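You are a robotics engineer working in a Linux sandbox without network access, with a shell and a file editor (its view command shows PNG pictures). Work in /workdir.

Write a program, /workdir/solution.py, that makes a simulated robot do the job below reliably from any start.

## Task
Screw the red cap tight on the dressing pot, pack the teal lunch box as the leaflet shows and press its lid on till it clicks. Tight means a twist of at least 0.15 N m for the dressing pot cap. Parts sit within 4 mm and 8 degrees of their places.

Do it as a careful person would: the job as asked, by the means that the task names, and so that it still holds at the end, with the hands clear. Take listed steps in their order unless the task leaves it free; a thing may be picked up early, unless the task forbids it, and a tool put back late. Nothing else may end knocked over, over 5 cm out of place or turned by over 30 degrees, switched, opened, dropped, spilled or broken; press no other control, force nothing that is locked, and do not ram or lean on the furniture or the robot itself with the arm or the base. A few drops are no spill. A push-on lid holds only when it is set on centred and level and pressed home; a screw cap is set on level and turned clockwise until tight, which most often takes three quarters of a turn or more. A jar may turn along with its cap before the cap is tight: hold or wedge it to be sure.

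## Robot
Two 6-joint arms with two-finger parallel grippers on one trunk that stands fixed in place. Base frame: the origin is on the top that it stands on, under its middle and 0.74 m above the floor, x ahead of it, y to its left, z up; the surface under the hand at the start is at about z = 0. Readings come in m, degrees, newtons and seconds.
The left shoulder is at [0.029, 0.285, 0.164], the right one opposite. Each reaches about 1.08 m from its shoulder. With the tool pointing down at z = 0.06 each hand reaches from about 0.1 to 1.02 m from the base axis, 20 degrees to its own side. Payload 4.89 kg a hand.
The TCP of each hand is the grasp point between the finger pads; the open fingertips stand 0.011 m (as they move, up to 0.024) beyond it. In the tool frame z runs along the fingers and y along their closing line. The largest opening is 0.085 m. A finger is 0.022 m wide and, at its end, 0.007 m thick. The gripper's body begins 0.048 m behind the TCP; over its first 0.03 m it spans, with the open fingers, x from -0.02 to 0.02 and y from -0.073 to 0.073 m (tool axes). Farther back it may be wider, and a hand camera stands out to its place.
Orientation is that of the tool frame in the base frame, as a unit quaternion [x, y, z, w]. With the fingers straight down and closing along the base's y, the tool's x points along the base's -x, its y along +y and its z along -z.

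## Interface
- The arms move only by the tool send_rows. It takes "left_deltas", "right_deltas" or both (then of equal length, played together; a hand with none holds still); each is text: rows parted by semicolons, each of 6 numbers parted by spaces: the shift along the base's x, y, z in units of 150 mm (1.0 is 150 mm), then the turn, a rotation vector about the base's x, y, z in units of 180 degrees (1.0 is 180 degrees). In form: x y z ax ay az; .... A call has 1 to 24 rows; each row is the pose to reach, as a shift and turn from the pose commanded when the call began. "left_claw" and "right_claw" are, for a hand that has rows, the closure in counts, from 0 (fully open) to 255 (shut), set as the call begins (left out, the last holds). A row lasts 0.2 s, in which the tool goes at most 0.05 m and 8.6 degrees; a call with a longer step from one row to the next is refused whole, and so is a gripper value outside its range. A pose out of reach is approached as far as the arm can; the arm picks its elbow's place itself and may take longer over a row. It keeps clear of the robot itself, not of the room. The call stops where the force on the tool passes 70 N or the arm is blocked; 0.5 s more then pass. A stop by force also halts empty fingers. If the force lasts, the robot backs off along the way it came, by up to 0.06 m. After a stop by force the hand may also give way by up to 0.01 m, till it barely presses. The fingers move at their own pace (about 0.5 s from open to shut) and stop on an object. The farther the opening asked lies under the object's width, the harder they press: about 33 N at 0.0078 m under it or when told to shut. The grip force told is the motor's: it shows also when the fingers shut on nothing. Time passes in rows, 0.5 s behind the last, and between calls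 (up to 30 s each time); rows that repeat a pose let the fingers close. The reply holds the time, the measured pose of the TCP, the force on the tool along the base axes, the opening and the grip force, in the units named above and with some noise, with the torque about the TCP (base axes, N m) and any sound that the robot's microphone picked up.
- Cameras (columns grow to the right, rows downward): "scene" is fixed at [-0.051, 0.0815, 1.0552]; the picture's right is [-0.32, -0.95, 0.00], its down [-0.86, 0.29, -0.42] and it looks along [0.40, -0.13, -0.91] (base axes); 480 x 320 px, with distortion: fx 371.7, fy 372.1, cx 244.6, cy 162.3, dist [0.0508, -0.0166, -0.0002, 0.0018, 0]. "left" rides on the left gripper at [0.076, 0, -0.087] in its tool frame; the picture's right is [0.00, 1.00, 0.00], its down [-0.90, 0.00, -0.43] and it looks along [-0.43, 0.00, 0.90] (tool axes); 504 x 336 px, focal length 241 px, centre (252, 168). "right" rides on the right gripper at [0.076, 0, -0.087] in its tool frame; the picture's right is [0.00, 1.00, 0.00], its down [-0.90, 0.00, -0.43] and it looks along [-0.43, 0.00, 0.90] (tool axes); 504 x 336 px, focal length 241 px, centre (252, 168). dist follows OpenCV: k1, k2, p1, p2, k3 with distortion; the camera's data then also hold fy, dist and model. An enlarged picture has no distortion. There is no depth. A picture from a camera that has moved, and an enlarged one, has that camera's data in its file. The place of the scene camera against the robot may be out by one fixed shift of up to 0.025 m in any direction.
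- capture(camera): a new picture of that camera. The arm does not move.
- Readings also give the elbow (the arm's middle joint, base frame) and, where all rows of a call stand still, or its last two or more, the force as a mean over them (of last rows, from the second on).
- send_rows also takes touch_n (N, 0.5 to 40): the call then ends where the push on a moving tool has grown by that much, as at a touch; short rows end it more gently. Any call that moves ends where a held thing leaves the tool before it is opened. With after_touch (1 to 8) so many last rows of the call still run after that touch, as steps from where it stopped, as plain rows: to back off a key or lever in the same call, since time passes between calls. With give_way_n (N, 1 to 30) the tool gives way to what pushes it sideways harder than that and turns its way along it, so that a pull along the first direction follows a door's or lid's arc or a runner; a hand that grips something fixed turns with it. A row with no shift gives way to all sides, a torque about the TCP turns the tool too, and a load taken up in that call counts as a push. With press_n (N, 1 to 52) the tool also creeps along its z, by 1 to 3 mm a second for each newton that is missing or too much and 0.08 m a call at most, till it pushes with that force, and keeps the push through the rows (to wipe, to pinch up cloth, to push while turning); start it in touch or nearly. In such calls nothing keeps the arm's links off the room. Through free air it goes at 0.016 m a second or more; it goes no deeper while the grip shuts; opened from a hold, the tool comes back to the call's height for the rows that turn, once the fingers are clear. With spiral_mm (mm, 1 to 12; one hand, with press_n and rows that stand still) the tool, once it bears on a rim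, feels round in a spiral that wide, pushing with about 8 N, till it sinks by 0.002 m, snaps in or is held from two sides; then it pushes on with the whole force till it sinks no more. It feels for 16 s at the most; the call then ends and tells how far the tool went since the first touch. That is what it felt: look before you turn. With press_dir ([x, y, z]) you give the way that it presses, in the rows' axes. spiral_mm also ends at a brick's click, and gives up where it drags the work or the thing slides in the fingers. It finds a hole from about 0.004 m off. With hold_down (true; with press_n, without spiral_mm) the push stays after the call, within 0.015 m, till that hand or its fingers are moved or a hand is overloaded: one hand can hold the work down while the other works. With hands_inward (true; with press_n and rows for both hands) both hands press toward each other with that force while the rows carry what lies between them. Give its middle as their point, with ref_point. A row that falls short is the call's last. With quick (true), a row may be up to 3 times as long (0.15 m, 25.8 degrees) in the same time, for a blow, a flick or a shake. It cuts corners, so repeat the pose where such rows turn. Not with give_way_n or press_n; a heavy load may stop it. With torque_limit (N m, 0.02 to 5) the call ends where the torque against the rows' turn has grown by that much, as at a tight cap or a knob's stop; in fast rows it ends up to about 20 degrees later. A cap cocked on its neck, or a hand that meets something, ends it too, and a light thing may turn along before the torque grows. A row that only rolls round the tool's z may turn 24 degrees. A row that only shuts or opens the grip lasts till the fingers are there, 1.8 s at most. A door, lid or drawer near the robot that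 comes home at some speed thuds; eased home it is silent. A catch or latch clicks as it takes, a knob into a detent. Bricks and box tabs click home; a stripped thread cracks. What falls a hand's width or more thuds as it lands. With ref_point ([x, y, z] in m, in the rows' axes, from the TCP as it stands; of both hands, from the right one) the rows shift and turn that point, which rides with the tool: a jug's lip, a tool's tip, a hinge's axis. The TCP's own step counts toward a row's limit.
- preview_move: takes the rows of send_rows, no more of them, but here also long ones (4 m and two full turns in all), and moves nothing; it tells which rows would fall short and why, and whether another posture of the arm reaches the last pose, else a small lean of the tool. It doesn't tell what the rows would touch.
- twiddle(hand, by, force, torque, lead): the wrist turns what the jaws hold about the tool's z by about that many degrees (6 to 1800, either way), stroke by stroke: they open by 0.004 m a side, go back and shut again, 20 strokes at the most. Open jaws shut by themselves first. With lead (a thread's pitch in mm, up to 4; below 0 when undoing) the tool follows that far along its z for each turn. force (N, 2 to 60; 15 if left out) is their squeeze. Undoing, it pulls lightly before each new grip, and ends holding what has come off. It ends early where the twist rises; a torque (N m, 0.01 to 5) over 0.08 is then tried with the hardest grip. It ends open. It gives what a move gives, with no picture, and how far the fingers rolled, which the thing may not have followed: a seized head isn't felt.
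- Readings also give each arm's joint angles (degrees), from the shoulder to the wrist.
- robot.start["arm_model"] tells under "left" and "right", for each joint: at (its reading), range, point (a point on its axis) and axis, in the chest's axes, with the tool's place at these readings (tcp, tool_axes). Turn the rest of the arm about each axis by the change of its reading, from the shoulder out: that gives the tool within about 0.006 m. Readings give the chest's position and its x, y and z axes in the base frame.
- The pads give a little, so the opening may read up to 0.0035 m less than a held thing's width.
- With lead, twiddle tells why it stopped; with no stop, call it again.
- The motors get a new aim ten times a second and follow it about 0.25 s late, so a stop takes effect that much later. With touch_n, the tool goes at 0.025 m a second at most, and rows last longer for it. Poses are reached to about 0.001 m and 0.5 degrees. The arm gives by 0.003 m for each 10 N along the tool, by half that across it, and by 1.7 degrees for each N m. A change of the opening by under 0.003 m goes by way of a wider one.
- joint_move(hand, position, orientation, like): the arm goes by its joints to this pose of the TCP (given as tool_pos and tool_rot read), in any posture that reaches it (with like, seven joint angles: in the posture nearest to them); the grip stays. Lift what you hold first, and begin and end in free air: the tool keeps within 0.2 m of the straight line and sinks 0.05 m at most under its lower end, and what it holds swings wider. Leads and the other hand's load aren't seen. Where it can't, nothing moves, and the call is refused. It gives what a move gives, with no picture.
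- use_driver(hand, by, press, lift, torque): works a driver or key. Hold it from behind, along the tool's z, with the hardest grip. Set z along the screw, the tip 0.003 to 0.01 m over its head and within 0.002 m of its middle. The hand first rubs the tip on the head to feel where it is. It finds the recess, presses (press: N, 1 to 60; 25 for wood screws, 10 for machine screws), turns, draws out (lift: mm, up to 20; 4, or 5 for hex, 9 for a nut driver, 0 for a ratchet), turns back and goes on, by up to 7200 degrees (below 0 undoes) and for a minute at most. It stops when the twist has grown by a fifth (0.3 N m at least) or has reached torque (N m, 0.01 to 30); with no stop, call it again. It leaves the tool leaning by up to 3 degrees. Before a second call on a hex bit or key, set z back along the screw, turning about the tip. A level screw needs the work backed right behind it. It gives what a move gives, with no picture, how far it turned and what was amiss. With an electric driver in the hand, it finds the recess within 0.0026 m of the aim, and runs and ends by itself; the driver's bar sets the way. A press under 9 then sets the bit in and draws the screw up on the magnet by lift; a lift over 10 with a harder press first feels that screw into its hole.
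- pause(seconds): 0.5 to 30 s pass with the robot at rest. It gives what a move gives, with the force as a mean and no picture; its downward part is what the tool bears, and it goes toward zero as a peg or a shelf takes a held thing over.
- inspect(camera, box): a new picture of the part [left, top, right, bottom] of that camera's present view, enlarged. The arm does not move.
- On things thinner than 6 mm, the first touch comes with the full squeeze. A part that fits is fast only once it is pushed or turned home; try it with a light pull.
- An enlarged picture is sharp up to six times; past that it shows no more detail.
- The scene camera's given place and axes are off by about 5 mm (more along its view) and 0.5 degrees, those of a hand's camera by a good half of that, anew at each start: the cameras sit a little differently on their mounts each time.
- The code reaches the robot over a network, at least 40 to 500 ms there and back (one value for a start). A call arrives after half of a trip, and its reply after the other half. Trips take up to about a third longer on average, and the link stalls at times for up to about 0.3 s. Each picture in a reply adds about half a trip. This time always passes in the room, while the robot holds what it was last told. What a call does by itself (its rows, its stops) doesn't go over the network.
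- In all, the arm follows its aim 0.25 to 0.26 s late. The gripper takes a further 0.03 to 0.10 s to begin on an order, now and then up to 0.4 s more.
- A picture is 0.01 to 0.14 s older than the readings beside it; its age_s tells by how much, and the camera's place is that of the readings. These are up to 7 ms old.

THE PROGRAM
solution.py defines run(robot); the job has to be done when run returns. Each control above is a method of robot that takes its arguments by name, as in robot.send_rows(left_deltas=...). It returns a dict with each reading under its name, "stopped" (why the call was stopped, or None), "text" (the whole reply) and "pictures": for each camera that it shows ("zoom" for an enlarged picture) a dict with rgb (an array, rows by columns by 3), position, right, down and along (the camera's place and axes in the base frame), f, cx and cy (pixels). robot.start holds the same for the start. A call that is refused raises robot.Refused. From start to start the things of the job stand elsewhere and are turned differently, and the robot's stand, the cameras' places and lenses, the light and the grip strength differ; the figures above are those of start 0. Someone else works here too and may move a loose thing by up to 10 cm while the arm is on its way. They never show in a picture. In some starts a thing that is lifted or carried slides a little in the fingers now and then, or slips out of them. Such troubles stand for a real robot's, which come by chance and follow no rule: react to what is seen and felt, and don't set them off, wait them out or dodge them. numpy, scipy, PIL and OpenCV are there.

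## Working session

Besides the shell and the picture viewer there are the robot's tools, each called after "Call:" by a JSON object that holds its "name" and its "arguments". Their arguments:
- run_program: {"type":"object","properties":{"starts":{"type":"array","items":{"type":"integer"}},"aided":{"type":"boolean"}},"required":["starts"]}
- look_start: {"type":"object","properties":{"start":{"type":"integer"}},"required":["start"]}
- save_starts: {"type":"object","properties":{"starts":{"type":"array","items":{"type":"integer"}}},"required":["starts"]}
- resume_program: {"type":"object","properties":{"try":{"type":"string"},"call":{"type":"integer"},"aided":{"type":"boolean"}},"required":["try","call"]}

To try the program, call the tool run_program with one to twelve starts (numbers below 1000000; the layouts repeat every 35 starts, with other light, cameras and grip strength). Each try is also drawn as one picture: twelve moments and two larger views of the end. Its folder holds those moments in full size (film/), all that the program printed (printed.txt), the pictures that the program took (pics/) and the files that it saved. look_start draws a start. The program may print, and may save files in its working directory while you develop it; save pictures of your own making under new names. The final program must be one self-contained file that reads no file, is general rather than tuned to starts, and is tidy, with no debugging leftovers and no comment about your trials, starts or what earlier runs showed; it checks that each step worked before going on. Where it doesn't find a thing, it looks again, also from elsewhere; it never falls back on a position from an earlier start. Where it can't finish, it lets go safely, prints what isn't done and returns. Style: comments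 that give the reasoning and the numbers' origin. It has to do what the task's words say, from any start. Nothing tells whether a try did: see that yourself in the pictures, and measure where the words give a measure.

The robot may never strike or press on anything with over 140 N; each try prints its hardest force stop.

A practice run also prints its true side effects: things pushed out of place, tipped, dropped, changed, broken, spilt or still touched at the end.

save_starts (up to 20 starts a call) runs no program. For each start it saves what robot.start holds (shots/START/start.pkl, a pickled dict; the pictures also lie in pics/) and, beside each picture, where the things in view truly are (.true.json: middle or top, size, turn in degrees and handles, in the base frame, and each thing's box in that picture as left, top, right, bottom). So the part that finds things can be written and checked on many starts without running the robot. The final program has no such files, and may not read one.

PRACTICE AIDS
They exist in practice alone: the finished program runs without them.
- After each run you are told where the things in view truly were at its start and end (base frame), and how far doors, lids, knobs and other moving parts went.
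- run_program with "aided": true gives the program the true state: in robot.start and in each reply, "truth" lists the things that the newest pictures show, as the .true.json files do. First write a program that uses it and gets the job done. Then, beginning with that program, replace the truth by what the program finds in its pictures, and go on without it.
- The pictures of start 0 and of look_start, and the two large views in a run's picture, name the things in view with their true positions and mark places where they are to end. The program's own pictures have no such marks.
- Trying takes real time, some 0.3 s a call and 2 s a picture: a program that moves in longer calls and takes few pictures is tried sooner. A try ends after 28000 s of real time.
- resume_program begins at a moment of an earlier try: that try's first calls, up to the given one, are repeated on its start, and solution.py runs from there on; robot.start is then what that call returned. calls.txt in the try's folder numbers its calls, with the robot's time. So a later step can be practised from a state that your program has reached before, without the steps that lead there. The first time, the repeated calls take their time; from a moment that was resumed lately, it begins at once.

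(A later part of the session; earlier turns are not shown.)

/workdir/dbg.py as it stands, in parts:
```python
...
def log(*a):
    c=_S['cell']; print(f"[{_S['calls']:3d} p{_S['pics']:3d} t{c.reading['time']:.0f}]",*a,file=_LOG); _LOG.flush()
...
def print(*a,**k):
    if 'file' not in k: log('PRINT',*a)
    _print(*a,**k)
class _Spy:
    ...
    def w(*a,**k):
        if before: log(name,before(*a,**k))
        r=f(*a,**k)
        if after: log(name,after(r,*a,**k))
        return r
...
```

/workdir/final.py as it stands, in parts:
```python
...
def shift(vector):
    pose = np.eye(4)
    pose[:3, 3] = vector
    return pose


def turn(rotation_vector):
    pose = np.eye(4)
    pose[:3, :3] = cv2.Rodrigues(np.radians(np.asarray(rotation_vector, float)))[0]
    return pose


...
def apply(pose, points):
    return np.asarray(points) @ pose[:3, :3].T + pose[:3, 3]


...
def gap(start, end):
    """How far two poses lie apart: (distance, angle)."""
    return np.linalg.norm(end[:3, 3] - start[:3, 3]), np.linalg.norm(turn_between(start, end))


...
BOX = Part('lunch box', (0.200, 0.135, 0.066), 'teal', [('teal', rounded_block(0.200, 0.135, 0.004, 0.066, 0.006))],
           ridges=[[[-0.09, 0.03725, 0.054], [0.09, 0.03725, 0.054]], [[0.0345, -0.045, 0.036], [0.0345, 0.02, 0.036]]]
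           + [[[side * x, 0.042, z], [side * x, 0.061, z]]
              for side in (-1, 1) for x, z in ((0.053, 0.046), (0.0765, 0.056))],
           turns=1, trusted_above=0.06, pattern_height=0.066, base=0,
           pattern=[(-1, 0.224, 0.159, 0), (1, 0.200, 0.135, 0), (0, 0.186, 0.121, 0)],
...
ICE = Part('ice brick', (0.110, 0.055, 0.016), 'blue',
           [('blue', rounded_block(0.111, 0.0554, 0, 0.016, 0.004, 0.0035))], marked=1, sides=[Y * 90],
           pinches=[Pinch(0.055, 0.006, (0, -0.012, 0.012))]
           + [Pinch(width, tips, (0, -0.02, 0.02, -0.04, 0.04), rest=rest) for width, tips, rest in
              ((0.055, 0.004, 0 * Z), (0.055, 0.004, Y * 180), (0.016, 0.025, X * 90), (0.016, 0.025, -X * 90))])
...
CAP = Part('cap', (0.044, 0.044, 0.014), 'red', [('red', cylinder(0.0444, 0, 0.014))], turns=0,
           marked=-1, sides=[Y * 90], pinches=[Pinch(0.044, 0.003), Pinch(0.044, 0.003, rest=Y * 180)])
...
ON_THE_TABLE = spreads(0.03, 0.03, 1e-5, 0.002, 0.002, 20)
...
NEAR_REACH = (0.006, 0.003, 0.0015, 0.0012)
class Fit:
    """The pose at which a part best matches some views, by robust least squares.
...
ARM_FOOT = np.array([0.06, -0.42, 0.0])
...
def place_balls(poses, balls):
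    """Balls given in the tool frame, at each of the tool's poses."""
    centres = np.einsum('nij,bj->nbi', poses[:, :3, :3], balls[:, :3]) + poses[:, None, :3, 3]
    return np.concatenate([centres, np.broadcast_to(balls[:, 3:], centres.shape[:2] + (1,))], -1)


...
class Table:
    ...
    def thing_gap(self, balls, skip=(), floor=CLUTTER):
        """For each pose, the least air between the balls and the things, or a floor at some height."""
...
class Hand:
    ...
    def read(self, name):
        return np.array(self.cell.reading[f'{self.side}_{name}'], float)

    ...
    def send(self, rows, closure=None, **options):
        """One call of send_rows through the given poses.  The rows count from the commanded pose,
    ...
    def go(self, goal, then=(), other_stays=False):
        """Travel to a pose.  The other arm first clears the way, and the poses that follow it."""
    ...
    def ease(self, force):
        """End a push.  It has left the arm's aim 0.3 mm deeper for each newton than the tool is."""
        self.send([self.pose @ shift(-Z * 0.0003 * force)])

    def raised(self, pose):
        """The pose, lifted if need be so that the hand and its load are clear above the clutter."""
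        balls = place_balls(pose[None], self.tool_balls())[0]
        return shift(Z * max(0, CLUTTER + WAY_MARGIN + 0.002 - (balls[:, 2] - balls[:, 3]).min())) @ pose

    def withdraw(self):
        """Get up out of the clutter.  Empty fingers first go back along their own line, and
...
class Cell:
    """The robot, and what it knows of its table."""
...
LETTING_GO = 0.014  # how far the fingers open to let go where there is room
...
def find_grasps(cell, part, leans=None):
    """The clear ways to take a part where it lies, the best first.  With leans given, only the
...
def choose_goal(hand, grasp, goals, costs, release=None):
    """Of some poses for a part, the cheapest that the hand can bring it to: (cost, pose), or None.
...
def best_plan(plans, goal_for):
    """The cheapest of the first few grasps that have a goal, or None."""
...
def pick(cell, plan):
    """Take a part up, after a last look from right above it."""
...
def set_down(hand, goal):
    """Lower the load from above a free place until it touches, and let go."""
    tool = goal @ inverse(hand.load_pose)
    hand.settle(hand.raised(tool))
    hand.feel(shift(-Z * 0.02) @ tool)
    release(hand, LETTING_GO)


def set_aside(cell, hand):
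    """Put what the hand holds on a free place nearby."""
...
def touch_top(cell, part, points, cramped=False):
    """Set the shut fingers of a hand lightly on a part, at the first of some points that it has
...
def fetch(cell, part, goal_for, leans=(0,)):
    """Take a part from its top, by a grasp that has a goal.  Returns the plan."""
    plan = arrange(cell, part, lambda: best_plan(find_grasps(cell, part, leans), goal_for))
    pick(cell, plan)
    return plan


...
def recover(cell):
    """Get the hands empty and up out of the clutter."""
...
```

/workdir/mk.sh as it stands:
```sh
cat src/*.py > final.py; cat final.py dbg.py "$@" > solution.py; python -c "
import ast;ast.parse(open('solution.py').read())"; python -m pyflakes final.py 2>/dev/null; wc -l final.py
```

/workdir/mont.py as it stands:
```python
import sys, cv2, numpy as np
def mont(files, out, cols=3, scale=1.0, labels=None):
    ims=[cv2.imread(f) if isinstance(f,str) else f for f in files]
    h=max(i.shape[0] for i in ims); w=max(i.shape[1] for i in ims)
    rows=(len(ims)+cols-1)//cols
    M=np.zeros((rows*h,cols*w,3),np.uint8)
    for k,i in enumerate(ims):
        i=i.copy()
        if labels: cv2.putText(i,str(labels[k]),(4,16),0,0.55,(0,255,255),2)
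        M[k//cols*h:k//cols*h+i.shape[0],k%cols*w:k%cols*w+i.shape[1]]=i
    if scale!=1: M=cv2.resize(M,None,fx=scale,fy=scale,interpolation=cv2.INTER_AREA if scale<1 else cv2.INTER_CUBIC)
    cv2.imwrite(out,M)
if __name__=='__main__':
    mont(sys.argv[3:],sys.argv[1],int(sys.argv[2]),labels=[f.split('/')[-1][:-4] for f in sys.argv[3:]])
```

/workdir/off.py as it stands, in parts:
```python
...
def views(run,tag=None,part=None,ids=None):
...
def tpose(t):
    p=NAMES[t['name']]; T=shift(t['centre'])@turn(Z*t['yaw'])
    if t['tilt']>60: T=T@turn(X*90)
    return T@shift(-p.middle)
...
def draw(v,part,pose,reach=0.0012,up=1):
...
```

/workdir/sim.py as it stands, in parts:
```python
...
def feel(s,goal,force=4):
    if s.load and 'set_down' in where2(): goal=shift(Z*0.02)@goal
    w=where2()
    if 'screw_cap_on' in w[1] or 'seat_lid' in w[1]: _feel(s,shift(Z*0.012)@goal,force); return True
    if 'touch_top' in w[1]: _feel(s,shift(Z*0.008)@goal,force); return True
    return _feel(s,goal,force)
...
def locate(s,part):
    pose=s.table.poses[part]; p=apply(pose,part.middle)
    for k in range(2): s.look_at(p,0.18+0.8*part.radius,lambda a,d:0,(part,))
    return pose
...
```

```bash
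cd /workdir; grep -n "" runs/045_start353/log.txt | sed -n 35,80p | cut -c1-210
```

```text
35:[142 p 63 t431]      l {'press_n': 12} [ 139.  -157.5   73.2] j6 -90.9 F [-0.2, 1.7, 11.0] T [0.12, 0.0, 0.0] 0.0441  []
36:[147 p 63 t445]      l {'press_n': 12} [ 139.5 -157.1   70.4] j6 -91.2 F [-0.2, 1.6, 11.5] T [0.04, -0.01, 0.02] 0.0436  []
37:[152 p 63 t460]      l {'press_n': 12} [ 138.5 -156.8   69.9] j6 8.8 F [-0.7, 0.0, 12.1] T [0.11, -0.01, 0.03] 0.0436  []
38:[162 p 63 t489] bring_hands_together [ 0.295 -0.173  0.258] yaw 120 lean 90
39:[164 p 65 t489] in hand capped dressing pot at [ 297. -175.  216.] err [-0.2 -1.3  0.2] tilt 1.0/0 dyaw 0.0 moved [-1.6  0.4 -0.3] [-0.4 -1.  -0. ] sh [0.86] [ 96 111]
40:[168 p 65 t495] read_twist -0.01
41:[176 p 65 t505] feel False off [-1.  -0.9  0.2] [ 0.3  0.2 -0.3]
42:[180 p 65 t508]      l {'torque_limit': 0.3} [ 296.  -173.2  260.5] j6 2.6 F [-0.6, 0.1, -0.3] T [0.03, -0.01, -0.05] 0.044 row 11 (left hand): the torque grew by the amount asked; the commanded pose is  []
43:[184 p 65 t518] read_twist 0.15
44:[188 p 65 t523] read_twist 0.44
45:[190 p 65 t526] set_aside capped dressing pot
46:[191 p 66 t526] in hand capped dressing pot at [ 297. -175.  219.] err [ 0.2 -0.3  0.1] tilt 1.0/1 dyaw -0.0 moved [ 0.1 -0.5 -0.5] [0.4 0.1 0. ] sh [0.92] [98]
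47:[197 p 66 t557] feel True off [ 0.4 -0.6 20.6] [-0.3  0.1 -0.1]
48:[197 p 66 t557] release capped dressing pot 0
49:[205 p 70 t568] examine ice brick at [ 55. 221.   6.] err [ 1.5  1.9 -1.7] tilt 9.6/0 dyaw 0.2 sh [0.46 0.79] n [120 120] doubt 0.5
50:[205 p 70 t568] pick ice brick left cost 18.3 lean 30 open 0.079 tool yaw -109 goal [0.223 0.065 0.022]
51:[211 p 71 t584] feel False off [0.4 0.7 0.4] [ 0.1 -0.1  0.1] last fit ice brick at [ 53. 219.   7.] err [-0.4  0.5 -1.4] tilt 9.6/0 dyaw 0.1 sh [0.64] n [120] doubt 0.3
52:[213 p 71 t588] pick grip 0.0565 30.6
53:[215 p 72 t592] in hand ice brick at [225.  65.  97.] err [ 0.1  0.  -1. ] tilt 0.6/10 dyaw -0.6 moved [-0.1  0.3 -0.7] [-0.2  0.1  0.1] sh [0.89] [88]
54:[216 p 73 t592] sight_box at [191.  53.  33.] err [ 1.7 -0.6 -0. ] tilt 0.0/0 dyaw -0.6
55:[218 p 73 t597] feel False off [-1.7  0.5 -0.2] [-0.  -0.3 -0.2]
56:[219 p 73 t598] release ice brick [-0.  -0.1 18. ]
57:[225 p 75 t607] look_into_box ice brick at [224.  64.  12.] err [ 0.8 -0.7 -4. ] tilt 0.0/4 dyaw 0.0 sh [0.63 0.65] n [71 84] doubt 0.9 misfit [1.5 0.6]
58:[228 p 75 t615] feel False off [-1.4  0.3  0.4] [ 0.2 -0.  -0. ]
59:[229 p 75 t617] feel True off [ 0.2  0.1 11.5] [ 0.2 -0.  -0. ]
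60:[229 p 75 t617] touch_top left lean 0 high 3.5
61:[230 p 75 t618] PRINT Setback: the ice brick does not sit in its place.
62:[237 p 79 t624] examine lunch box at [189.  54.  33.] err [ 0.4 -0.1  0. ] tilt 0.0/0 dyaw -0.6 sh [0.98 0.99] n [198 151] doubt 0.6
63:[243 p 83 t632] examine ice brick at [222.  65.  12.] err [0.5 0.1 0. ] tilt 2.0/0 dyaw -0.1 sh [0.89 0.81] n [79 91] doubt 0.3
64:[247 p 85 t638] look_into_box ice brick at [224.  66.  12.] err [1.6 0.6 0. ] tilt 0.0/0 dyaw -1.2 sh [0.68 0.89] n [73 45] doubt 0.7 misfit [0.9 0.6]
65:[250 p 85 t646] feel False off [ 1.  -1.   1.2] [0.  0.1 0. ]
66:[251 p 85 t647] feel True off [1.  0.6 7.7] [0.  0.1 0. ]
67:[251 p 85 t647] touch_top left lean 0 high -0.3
68:[259 p 89 t656] examine salad tub at [402. 348.  28.] err [ 0.6  0.2 -0. ] tilt 0.0/0 dyaw -0.4 sh [0.82 0.99] n [119 119] doubt 0.4
69:[259 p 89 t656] pick salad tub left cost 3.5 lean 0 open 0.028 tool yaw -99 goal [0.223 0.065 0.02 ]
70:[265 p 90 t666] feel False off [ 0.2 -0.7 -0.4] [-0.  -0.2 -0.1] last fit salad tub at [402. 348.  28.] err [ 0.7 -0.1  0. ] tilt 0.0/0 dyaw -0.4 sh [0.97] n [103] doubt 0.2
71:[267 p 90 t669] pick grip 0.004 27.9
72:[269 p 91 t672] in hand salad tub at [224.  68. 109.] err [-0.1 -0.4  0.1] tilt 0.6/0 dyaw -0.3 moved [ 0.4  0.2 -0.9] [-0.4  0.1  0.2] sh [0.92] [85]
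73:[270 p 92 t672] sight_box at [189.  54.  33.] err [-0.2 -0.2  0. ] tilt 0.0/0 dyaw -0.5
74:[275 p 92 t680] feel False off [ 0.6 -0.8  1.1] [-0.  -0.  -0.2]
75:[275 p 92 t680] release salad tub [-0.7  0.7  1.1]
76:[281 p 94 t689] look_into_box salad tub at [223.  64.  41.] err [-0.4 -0.   1.4] tilt 1.0/0 dyaw 0.1 sh [1. 1.] n [119 119] doubt 0.8 misfit [1.6 1. ]
77:[287 p 98 t697] examine capped dressing pot at [ 140. -174.   28.] err [-0.  -0.5 -0. ] tilt 0.0/0 dyaw 0.0 sh [0.89 0.77] n [117 123] doubt 0.3
78:[287 p 98 t697] pick capped dressing pot right cost -3.6 lean 0 open 0.068 tool yaw -20 goal [0.122 0.049 0.005]
79:[296 p 99 t712] feel False off [0.8 0.3 0.1] [0.  0.1 0.5] last fit capped dressing pot at [ 140. -174.   28.] err [-0.1 -0.9 -0. ] tilt 0.0/0 dyaw -0.0 sh [0.95] n [129] doubt 0.2
80:[298 p 99 t715] pick grip 0.0442 31.0
```

```bash
cd /workdir; export OMP_NUM_THREADS=1 OPENBLAS_NUM_THREADS=1; cat > t_ic.py <<'E'
from off import *
V=views('045_start353',ids=[20,22,68,70,71])
P=tpose(V[0].truth['ice brick'])
mont([draw(v,ICE,P) for v in V],'v/m.png',3)
for W in (V[:2],V[2:4]):
    f=Fit(ICE,W,P,ON_THE_TABLE,NEAR_REACH); print(f.shares,(f.pose-P)[:3,3]*1000)
    f=Fit(ICE,W,P,ON_THE_TABLE,NEAR_REACH,expected=True); print(f.shares,(f.pose-P)[:3,3]*1000)
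E
python t_ic.py
```

```text
[0.11666667 0.80833333] [ 0.0363741   0.54752434 -0.00013184]
[0.11666667 0.80833333] [ 0.0363741   0.54752434 -0.00013184]
[0.50833333 0.325     ] [ 0.48144319  0.20153097 -0.00016524]
[0.53333333 0.425     ] [ 0.52376412  0.00815581 -0.00014391]
```

View /workdir/v/m.png

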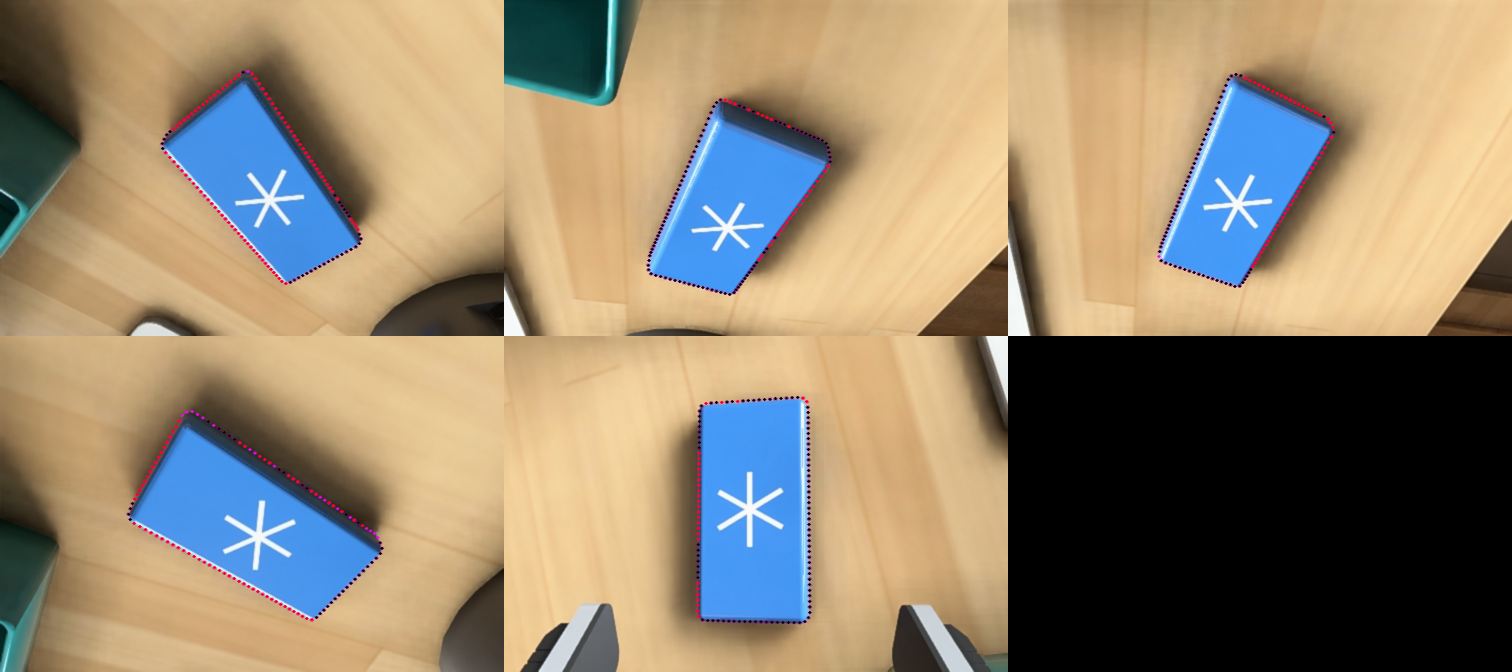

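```bash
cd /workdir; export OMP_NUM_THREADS=1 OPENBLAS_NUM_THREADS=1; python - <<'E'
s=open('sim.py').read()
s=s.replace("if 'touch_top' in w[1]: _feel","if 'touch_top' in w[1] and gap(s.pose,goal)[0]<0.02: _feel")
open('sim.py','w').write(s)
E
cat > e15.py <<'E'


# ---- experiment: push the cap into a cramped place, then get it out again
def _cramp(cell):
    poses=cell.table.poses; cell.locate(CAP)
    rng=np.random.default_rng(int(poses[BOX][0,3]*1e6)+cell.setbacks)
    grasps=find_grasps(cell,CAP)
    for _ in range(200):
        centre,r0,r1=[(ARM_FOOT,0.16,0.104),(ARM_FOOT*[1,-1,1],0.16,0.104),(0*Z,0.125,0.075)][rng.integers(3)]
        d=apply(turn(Z*rng.uniform(-100,100)),X); a,b=centre+d*r0,centre+d*r1
        if cell.table.thing_gap(place_balls(np.array([shift(a),shift(b)]),CAP.balls),(CAP,),-1).min()<0.012 or abs(a[1])>0.5: continue
        G=np.array([shift(a)@turn(Z*y) for y in range(0,360,15)])
        plan=best_plan(grasps[:60],lambda p:choose_goal(p.hand,p.grasp,G,np.zeros(len(G)),(CAP,p.width+LETTING_GO)))
        if plan: break
    pick(cell,plan); plan.hand.go(plan.hand.raised(plan.goal@plan.grasp)); set_down(plan.hand,plan.goal)
    hand,h=touch_top(cell,CAP,np.array([a,b])+Z*0.014+d*0.01,cramped=True)
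    hand.send([shift((b-a)*s)@hand.pose for s in np.linspace(0,1,24)],press_n=5,press_dir=[0,0,-1]); hand.ease(5); hand.withdraw()
    log('CRAMPED',b.round(3),cell.locate(CAP)[:3,3].round(3))
def _out(cell):
    cell.locate(CAP); plan=fetch(cell,CAP,lambda p:(0,None)); set_aside(cell,plan.hand); print('OUT')
def _run(robot):
    cell=Cell(robot)
    for step in [(Cell.explore,),(_cramp,),(_out,),(_cramp,),(_out,)]:
        for cell.setbacks in range(4):
            try: recover(cell); step[0](cell,*step[1:]); break
            except Trouble as t: print('Setback',step[0].__name__,t)
        else: print('GAVE UP',step[0].__name__)
        cell.table.poses[BOX][0,3]+=1e-5
E
sh mk.sh e15.py; (timeout 1500 python sim.py 1000 1023 > sim.txt 2>&1 &)
```

```text
2220 final.py
```

Call:
{"name": "run_program", "arguments": {"starts": [352,356,358,359], "aided": true}}

```text
start 352: the program ran to its end; ended at 387 s after 229 calls; force stops 0; side effects: none; picture: runs/046_start352/film.png
truly, at the start (base frame, m): teal lunch box middle [0.372, 0.114, 0.033], turned -87.0 degrees; ice brick middle [0.21, 0.325, 0.014], turned -179.0 degrees; salad tub middle [0.463, 0.438, 0.028], turned -179.0 degrees; chickpea tub middle [0.195, 0.053, 0.028], turned 59.0 degrees; dressing pot middle [0.208, -0.237, 0.032], turned 171.0 degrees; lunch fork middle [0.33, 0.363, 0.02], turned -89.0 degrees; dressing pot cap middle [0.21, -0.08, 0.012], turned 180.0 degrees; lunch box lid middle [0.384, -0.123, 0.026], turned 87.0 degrees; lunch box leaflet middle [0.606, 0.082, 0.133], turned -88.0 degrees; white lunch box board middle [0.354, 0.364, 0.008], turned -89.0 degrees; grey lunch box board middle [0.356, -0.165, 0.004], turned -90.0 degrees
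truly, at the end (base frame, m): teal lunch box middle [0.372, 0.114, 0.033], turned -87.0 degrees; ice brick middle [0.21, 0.325, 0.014], turned -179.0 degrees; salad tub middle [0.463, 0.438, 0.028], turned -179.0 degrees; chickpea tub middle [0.195, 0.053, 0.028], turned 59.0 degrees; dressing pot middle [0.208, -0.237, 0.032], turned 171.0 degrees; lunch fork middle [0.33, 0.363, 0.02], turned -89.0 degrees; dressing pot cap middle [0.12, -0.184, 0.007], turned 29.0 degrees; lunch box lid middle [0.384, -0.123, 0.026], turned 87.0 degrees; grey lunch box board middle [0.356, -0.165, 0.004], turned -90.0 degrees
OUT
OUT
real 372 cpu 35 calls 229 pics 82

start 356: the program ran to its end; ended at 457 s after 290 calls; force stops 0; side effects: none; picture: runs/046_start356/film.png
truly, at the start (base frame, m): teal lunch box middle [0.344, 0.002, 0.033], turned -87.0 degrees; ice brick middle [0.231, 0.185, 0.016], turned -69.0 degrees; salad tub middle [0.438, 0.327, 0.028], turned -172.0 degrees; chickpea tub middle [0.175, 0.03, 0.028], turned 32.0 degrees; dressing pot middle [0.211, -0.279, 0.033], turned 143.0 degrees; lunch fork middle [0.332, 0.269, 0.02], turned -85.0 degrees; dressing pot cap middle [0.242, -0.37, 0.015], turned 158.0 degrees; lunch box lid middle [0.418, -0.342, 0.026], turned 83.0 degrees; lunch box leaflet middle [0.606, 0.0, 0.133], turned -90.0 degrees; white lunch box board middle [0.356, 0.271, 0.008], turned -85.0 degrees; grey lunch box board middle [0.356, -0.265, 0.004], turned -90.0 degrees
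truly, at the end (base frame, m): teal lunch box middle [0.344, 0.002, 0.033], turned -87.0 degrees; ice brick middle [0.231, 0.185, 0.016], turned -69.0 degrees; salad tub middle [0.438, 0.327, 0.028], turned -172.0 degrees; chickpea tub middle [0.175, 0.03, 0.028], turned 32.0 degrees; dressing pot middle [0.211, -0.279, 0.033], turned 143.0 degrees; lunch fork middle [0.332, 0.269, 0.02], turned -85.0 degrees; dressing pot cap middle [0.201, -0.099, 0.007], turned -21.0 degrees; lunch box lid middle [0.418, -0.342, 0.026], turned 83.0 degrees; grey lunch box board middle [0.356, -0.265, 0.004], turned -90.0 degrees; white lunch box board middle [0.356, 0.271, 0.008], turned -85.0 degrees; lunch box leaflet middle [0.606, 0.0, 0.133], turned -90.0 degrees
OUT
Setback _out the fingers shut to 0 mm instead of 44 mm
OUT
real 476 cpu 60 calls 290 pics 97

start 358: the program ran to its end; ended at 579 s after 278 calls; force stops 0; side effects: none; picture: runs/046_start358/film.png
truly, at the start (base frame, m): teal lunch box middle [0.217, 0.039, 0.033], turned -179.0 degrees; ice brick middle [0.216, 0.336, 0.015], turned 110.0 degrees; salad tub middle [0.456, 0.34, 0.028], turned -169.0 degrees; chickpea tub middle [0.401, -0.044, 0.028], turned 50.0 degrees; lunch fork middle [0.332, 0.25, 0.02], turned -90.0 degrees; dressing pot cap middle [0.204, -0.293, 0.012], turned 11.0 degrees; lunch box lid middle [0.388, -0.302, 0.026], turned -92.0 degrees; lunch box leaflet middle [0.6, -0.04, 0.133], turned -89.0 degrees; grey lunch box board middle [0.348, -0.301, 0.004], turned -92.0 degrees; white lunch box board middle [0.356, 0.25, 0.008], turned -90.0 degrees
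truly, at the end (base frame, m): teal lunch box middle [0.217, 0.039, 0.033], turned -179.0 degrees; ice brick middle [0.216, 0.336, 0.015], turned 110.0 degrees; salad tub middle [0.456, 0.34, 0.028], turned -169.0 degrees; chickpea tub middle [0.401, -0.044, 0.028], turned 50.0 degrees; dressing pot middle [0.115, -0.083, 0.028], turned 13.0 degrees; lunch fork middle [0.332, 0.25, 0.02], turned -90.0 degrees; dressing pot cap middle [0.16, -0.181, 0.007], turned 64.0 degrees; lunch box lid middle [0.388, -0.302, 0.026], turned -92.0 degrees; grey lunch box board middle [0.348, -0.301, 0.004], turned -92.0 degrees
OUT
OUT
real 542 cpu 57 calls 278 pics 88

start 359: the program ran to its end; ended at 676 s after 340 calls; force stops 0; side effects: none; picture: runs/046_start359/film.png
truly, at the start (base frame, m): teal lunch box middle [0.215, -0.08, 0.033], turned -107.0 degrees; ice brick middle [0.314, 0.118, 0.016], turned -24.0 degrees; salad tub middle [0.356, 0.24, 0.028], turned 176.0 degrees; chickpea tub middle [0.418, -0.109, 0.028], turned -179.0 degrees; dressing pot middle [0.457, -0.228, 0.033], turned -51.0 degrees; lunch fork middle [0.242, 0.194, 0.02], turned -102.0 degrees; dressing pot cap middle [0.103, -0.27, 0.007], turned -104.0 degrees; lunch box lid middle [0.412, -0.466, 0.026], turned 82.0 degrees; lunch box leaflet middle [0.605, -0.048, 0.133], turned -91.0 degrees; white lunch box board middle [0.265, 0.189, 0.008], turned -102.0 degrees; grey lunch box board middle [0.355, -0.36, 0.004], turned -92.0 degrees
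truly, at the end (base frame, m): teal lunch box middle [0.218, -0.082, 0.033], turned -107.0 degrees; ice brick middle [0.314, 0.118, 0.016], turned -24.0 degrees; salad tub middle [0.356, 0.24, 0.028], turned 176.0 degrees; chickpea tub middle [0.418, -0.109, 0.028], turned -179.0 degrees; dressing pot middle [0.457, -0.228, 0.033], turned -51.0 degrees; lunch fork middle [0.242, 0.194, 0.02], turned -102.0 degrees; dressing pot cap middle [0.359, 0.39, 0.007], turned -61.0 degrees; lunch box lid middle [0.412, -0.466, 0.026], turned 82.0 degrees; white lunch box board middle [0.265, 0.189, 0.008], turned -102.0 degrees
Setback _out the fingers shut to 0 mm instead of 44 mm
Setback _out the fingers shut to 0 mm instead of 44 mm
OUT
Setback _cramp no hand can reach the cap
Setback _out there is no clear way for the right hand
OUT
real 601 cpu 56 calls 340 pics 103
```

```bash
cd /workdir; for r in runs/046_*; do echo $r; grep -E "CRAMPED|touch_top|draw_clear|FELL|PRINT|examine cap" $r/log.txt | cut -c1-75 | tail -n +3; done; tail -30 sim.txt | cut -c1-150
```

```text
runs/046_start352
[ 99 p 47 t159] touch_top right lean 15 high -0.4
[109 p 51 t178] examine cap at [27. 71.  7.] err [-0.5  0.2 -0. ] tilt 0.0/
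[109 p 51 t178] CRAMPED [0.026 0.07  0.   ] [ 0.027  0.071 -0.   ]
[116 p 55 t185] examine cap at [27. 71.  7.] err [-0.2  0.4 -0. ] tilt 0.0/
[137 p 61 t222] examine cap at [219. 154.   7.] err [-0.6  0.3 -0. ] tilt 0
[153 p 63 t247] PRINT OUT
[159 p 67 t251] examine cap at [219. 156.   7.] err [ 0.3  0.7 -0. ] tilt 0
[176 p 68 t293] touch_top left lean 30 high -0.3
[187 p 72 t312] examine cap at [ 123. -329.    7.] err [ 0.2  0.6 -0. ] til
[187 p 72 t312] CRAMPED [ 0.121 -0.336  0.   ] [ 0.123 -0.329 -0.   ]
[194 p 76 t317] examine cap at [ 123. -329.    7.] err [ 0.5  0.6 -0. ] til
[194 p 76 t317] draw_clear cap
[198 p 76 t331] touch_top right lean 35 high -1.7
[207 p 80 t345] examine cap at [ 133. -280.    7.] err [-0.2  0.1  0. ] til
[229 p 82 t387] PRINT OUT
runs/046_start356
[103 p 47 t139] touch_top right lean 30 high -0.4
[112 p 51 t150] examine cap at [ 160. -460.    7.] err [-0.4  0.3 -0. ] til
[112 p 51 t150] CRAMPED [ 0.157 -0.458  0.   ] [ 0.16 -0.46 -0.  ]
[119 p 55 t155] examine cap at [ 160. -460.    7.] err [0. 0. 0.] tilt 0.0/
[119 p 55 t155] draw_clear cap
[123 p 55 t171] touch_top right lean 30 high -0.5
[132 p 59 t182] examine cap at [ 198. -428.    7.] err [-0.1  0.5  0. ] til
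[156 p 65 t220] examine cap at [ 200. -100.    7.] err [ 0.1 -0.3  0. ] til
[175 p 67 t248] PRINT OUT
[181 p 71 t253] examine cap at [ 180. -141.    7.] err [ 0.  -0.6  0. ] til
[202 p 72 t304] touch_top left lean 35 high -1.8
[211 p 76 t317] examine cap at [153. 471.   7.] err [ 0.   0.7 -0. ] tilt 0
[211 p 76 t317] CRAMPED [0.152 0.468 0.   ] [ 0.153  0.471 -0.   ]
[218 p 80 t322] examine cap at [153. 471.   7.] err [-0.   0.6  0. ] tilt 0
[218 p 80 t322] draw_clear cap
[222 p 80 t342] touch_top left lean 35 high -1.9
[231 p 84 t354] examine cap at [191. 439.   7.] err [-0.1  0.1  0. ] tilt 0
[257 p 90 t403] examine cap at [ 199. -100.    7.] err [-0.6  0.3  0. ] til
[268 p 91 t425] PRINT Setback _out the fingers shut to 0 mm instead of 44 m
[276 p 95 t430] examine cap at [229. -42.   7.] err [-0.1 -0.5 -0. ] tilt 0
[290 p 97 t457] PRINT OUT
runs/046_start358
[103 p 47 t193] touch_top right lean 20 high -1.4
[114 p 51 t218] examine cap at [ 82. 318.   7.] err [ 0.3  0.1 -0. ] tilt 0
[114 p 51 t218] CRAMPED [0.082 0.318 0.   ] [ 0.082  0.318 -0.   ]
[122 p 55 t228] examine cap at [ 82. 318.   7.] err [ 0.1 -0.  -0. ] tilt 0
[122 p 55 t228] draw_clear cap
[126 p 55 t246] touch_top right lean 15 high -0.8
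[135 p 59 t260] examine cap at [ 87. 311.   7.] err [-0.   0.1 -0. ] tilt 0
[135 p 59 t260] draw_clear cap
[139 p 59 t276] touch_top right lean 20 high -1.4
[149 p 63 t296] examine cap at [112. 267.   7.] err [-0.2 -0.2 -0. ] tilt 0
[172 p 65 t341] PRINT OUT
[179 p 69 t353] examine cap at [139. 180.   7.] err [-0.  0. -0.] tilt 0.0/
[204 p 70 t415] touch_top left lean 20 high -1.4
[215 p 74 t438] examine cap at [  82. -317.    7.] err [-0.2 -0.5  0. ] til
[215 p 74 t438] CRAMPED [ 0.082 -0.318  0.   ] [ 0.082 -0.317  0.   ]
[223 p 78 t447] examine cap at [  82. -316.    7.] err [-0.2 -0.2  0. ] til
[223 p 78 t447] draw_clear cap
[227 p 78 t466] touch_top left lean 15 high -0.3
[238 p 82 t486] examine cap at [  89. -307.    7.] err [-0.3 -0.6 -0. ] til
[238 p 82 t486] draw_clear cap
[244 p 82 t508] touch_top left lean 20 high -1.5
[255 p 86 t530] examine cap at [ 113. -263.    7.] err [-0.7 -0.1 -0. ] til
[278 p 88 t579] PRINT OUT
runs/046_start359
[105 p 47 t178] touch_top left lean 20 high -1.6
[116 p 51 t198] examine cap at [ 100. -320.    7.] err [ 0.2 -1.2 -0. ] til
[116 p 51 t198] CRAMPED [ 0.104 -0.326  0.   ] [ 0.1  -0.32 -0.  ]
[125 p 55 t214] examine cap at [ 100. -319.    7.] err [ 0.4 -0.4  0. ] til
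[125 p 55 t214] draw_clear cap
[131 p 55 t240] touch_top left lean 15 high -0.3
[142 p 59 t261] examine cap at [ 109. -311.    7.] err [ 0.1  0.7 -0. ] til
[142 p 59 t261] draw_clear cap
[148 p 59 t282] touch_top left lean 15 high -0.3
[159 p 63 t302] examine cap at [ 148. -278.    7.] err [-0.1  0.6 -0. ] til
[171 p 64 t326] PRINT Setback _out the fingers shut to 0 mm instead of 44 m
[182 p 68 t345] examine cap at [ 148. -279.    7.] err [-0.  -0.4 -0. ] til
[191 p 69 t366] PRINT Setback _out the fingers shut to 0 mm instead of 44 m
[202 p 73 t386] examine cap at [ 148. -279.    7.] err [-0.4 -0.4 -0. ] til
[219 p 75 t430] PRINT OUT
[225 p 79 t435] examine cap at [420.  -3.   7.] err [ 0.   0.2 -0. ] tilt 0
[248 p 80 t481] PRINT Setback _cramp no hand can reach the cap
[257 p 84 t496] examine cap at [125.  -3.   7.] err [ 0.  -0.2  0. ] tilt 0
[277 p 85 t541] touch_top left lean 20 high -1.4
[286 p 89 t555] examine cap at [-11.  74.   7.] err [0.  0.2 0. ] tilt 0.0/
[286 p 89 t555] CRAMPED [-0.011  0.074  0.   ] [-0.011  0.074  0.   ]
[294 p 93 t568] examine cap at [-11.  74.   7.] err [-0.2 -0.1 -0. ] tilt 0
[295 p 93 t573] PRINT Setback _out there is no clear way for the right hand
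[305 p 97 t600] examine cap at [-11.  74.   7.] err [ 0.1 -0.1 -0. ] tilt 0
[305 p 97 t600] draw_clear cap
[309 p 97 t615] touch_top right lean 30 high -0.3
[320 p101 t639] examine cap at [35. 92.  7.] err [-0.3 -0.  -0. ] tilt 0.0/
[340 p103 t676] PRINT OUT
23 of 23 [(('capp', 0, 51), 23), (('chic', 0, 63), 22), (('chic', 15, 65), 1), (('fork', 0, 64), 23), (('ice ', 0, 22), 23), (('sala', 0, 41), 22), ((
```

```bash
cd /workdir && sh mk.sh && cp final.py solution.py && cp -r src src_047 && md5sum solution.py && wc -l solution.py && ls runs | tail -30
```

```text
2220 final.py
e0cc933fdecad684fc5947fe72e2805f  solution.py
2220 solution.py
039_start226
039_start227
039_start228
039_start229
039_start230
039_start231
039_start232
039_start239
040_start120
040_start232
041_start232
042_start232
043_start350
043_start351
043_start352
043_start353
043_start354
043_start355
043_start356
043_start357
043_start358
043_start359
043_start360
043_start361
044_start353
045_start353
046_start352
046_start356
046_start358
046_start359
```

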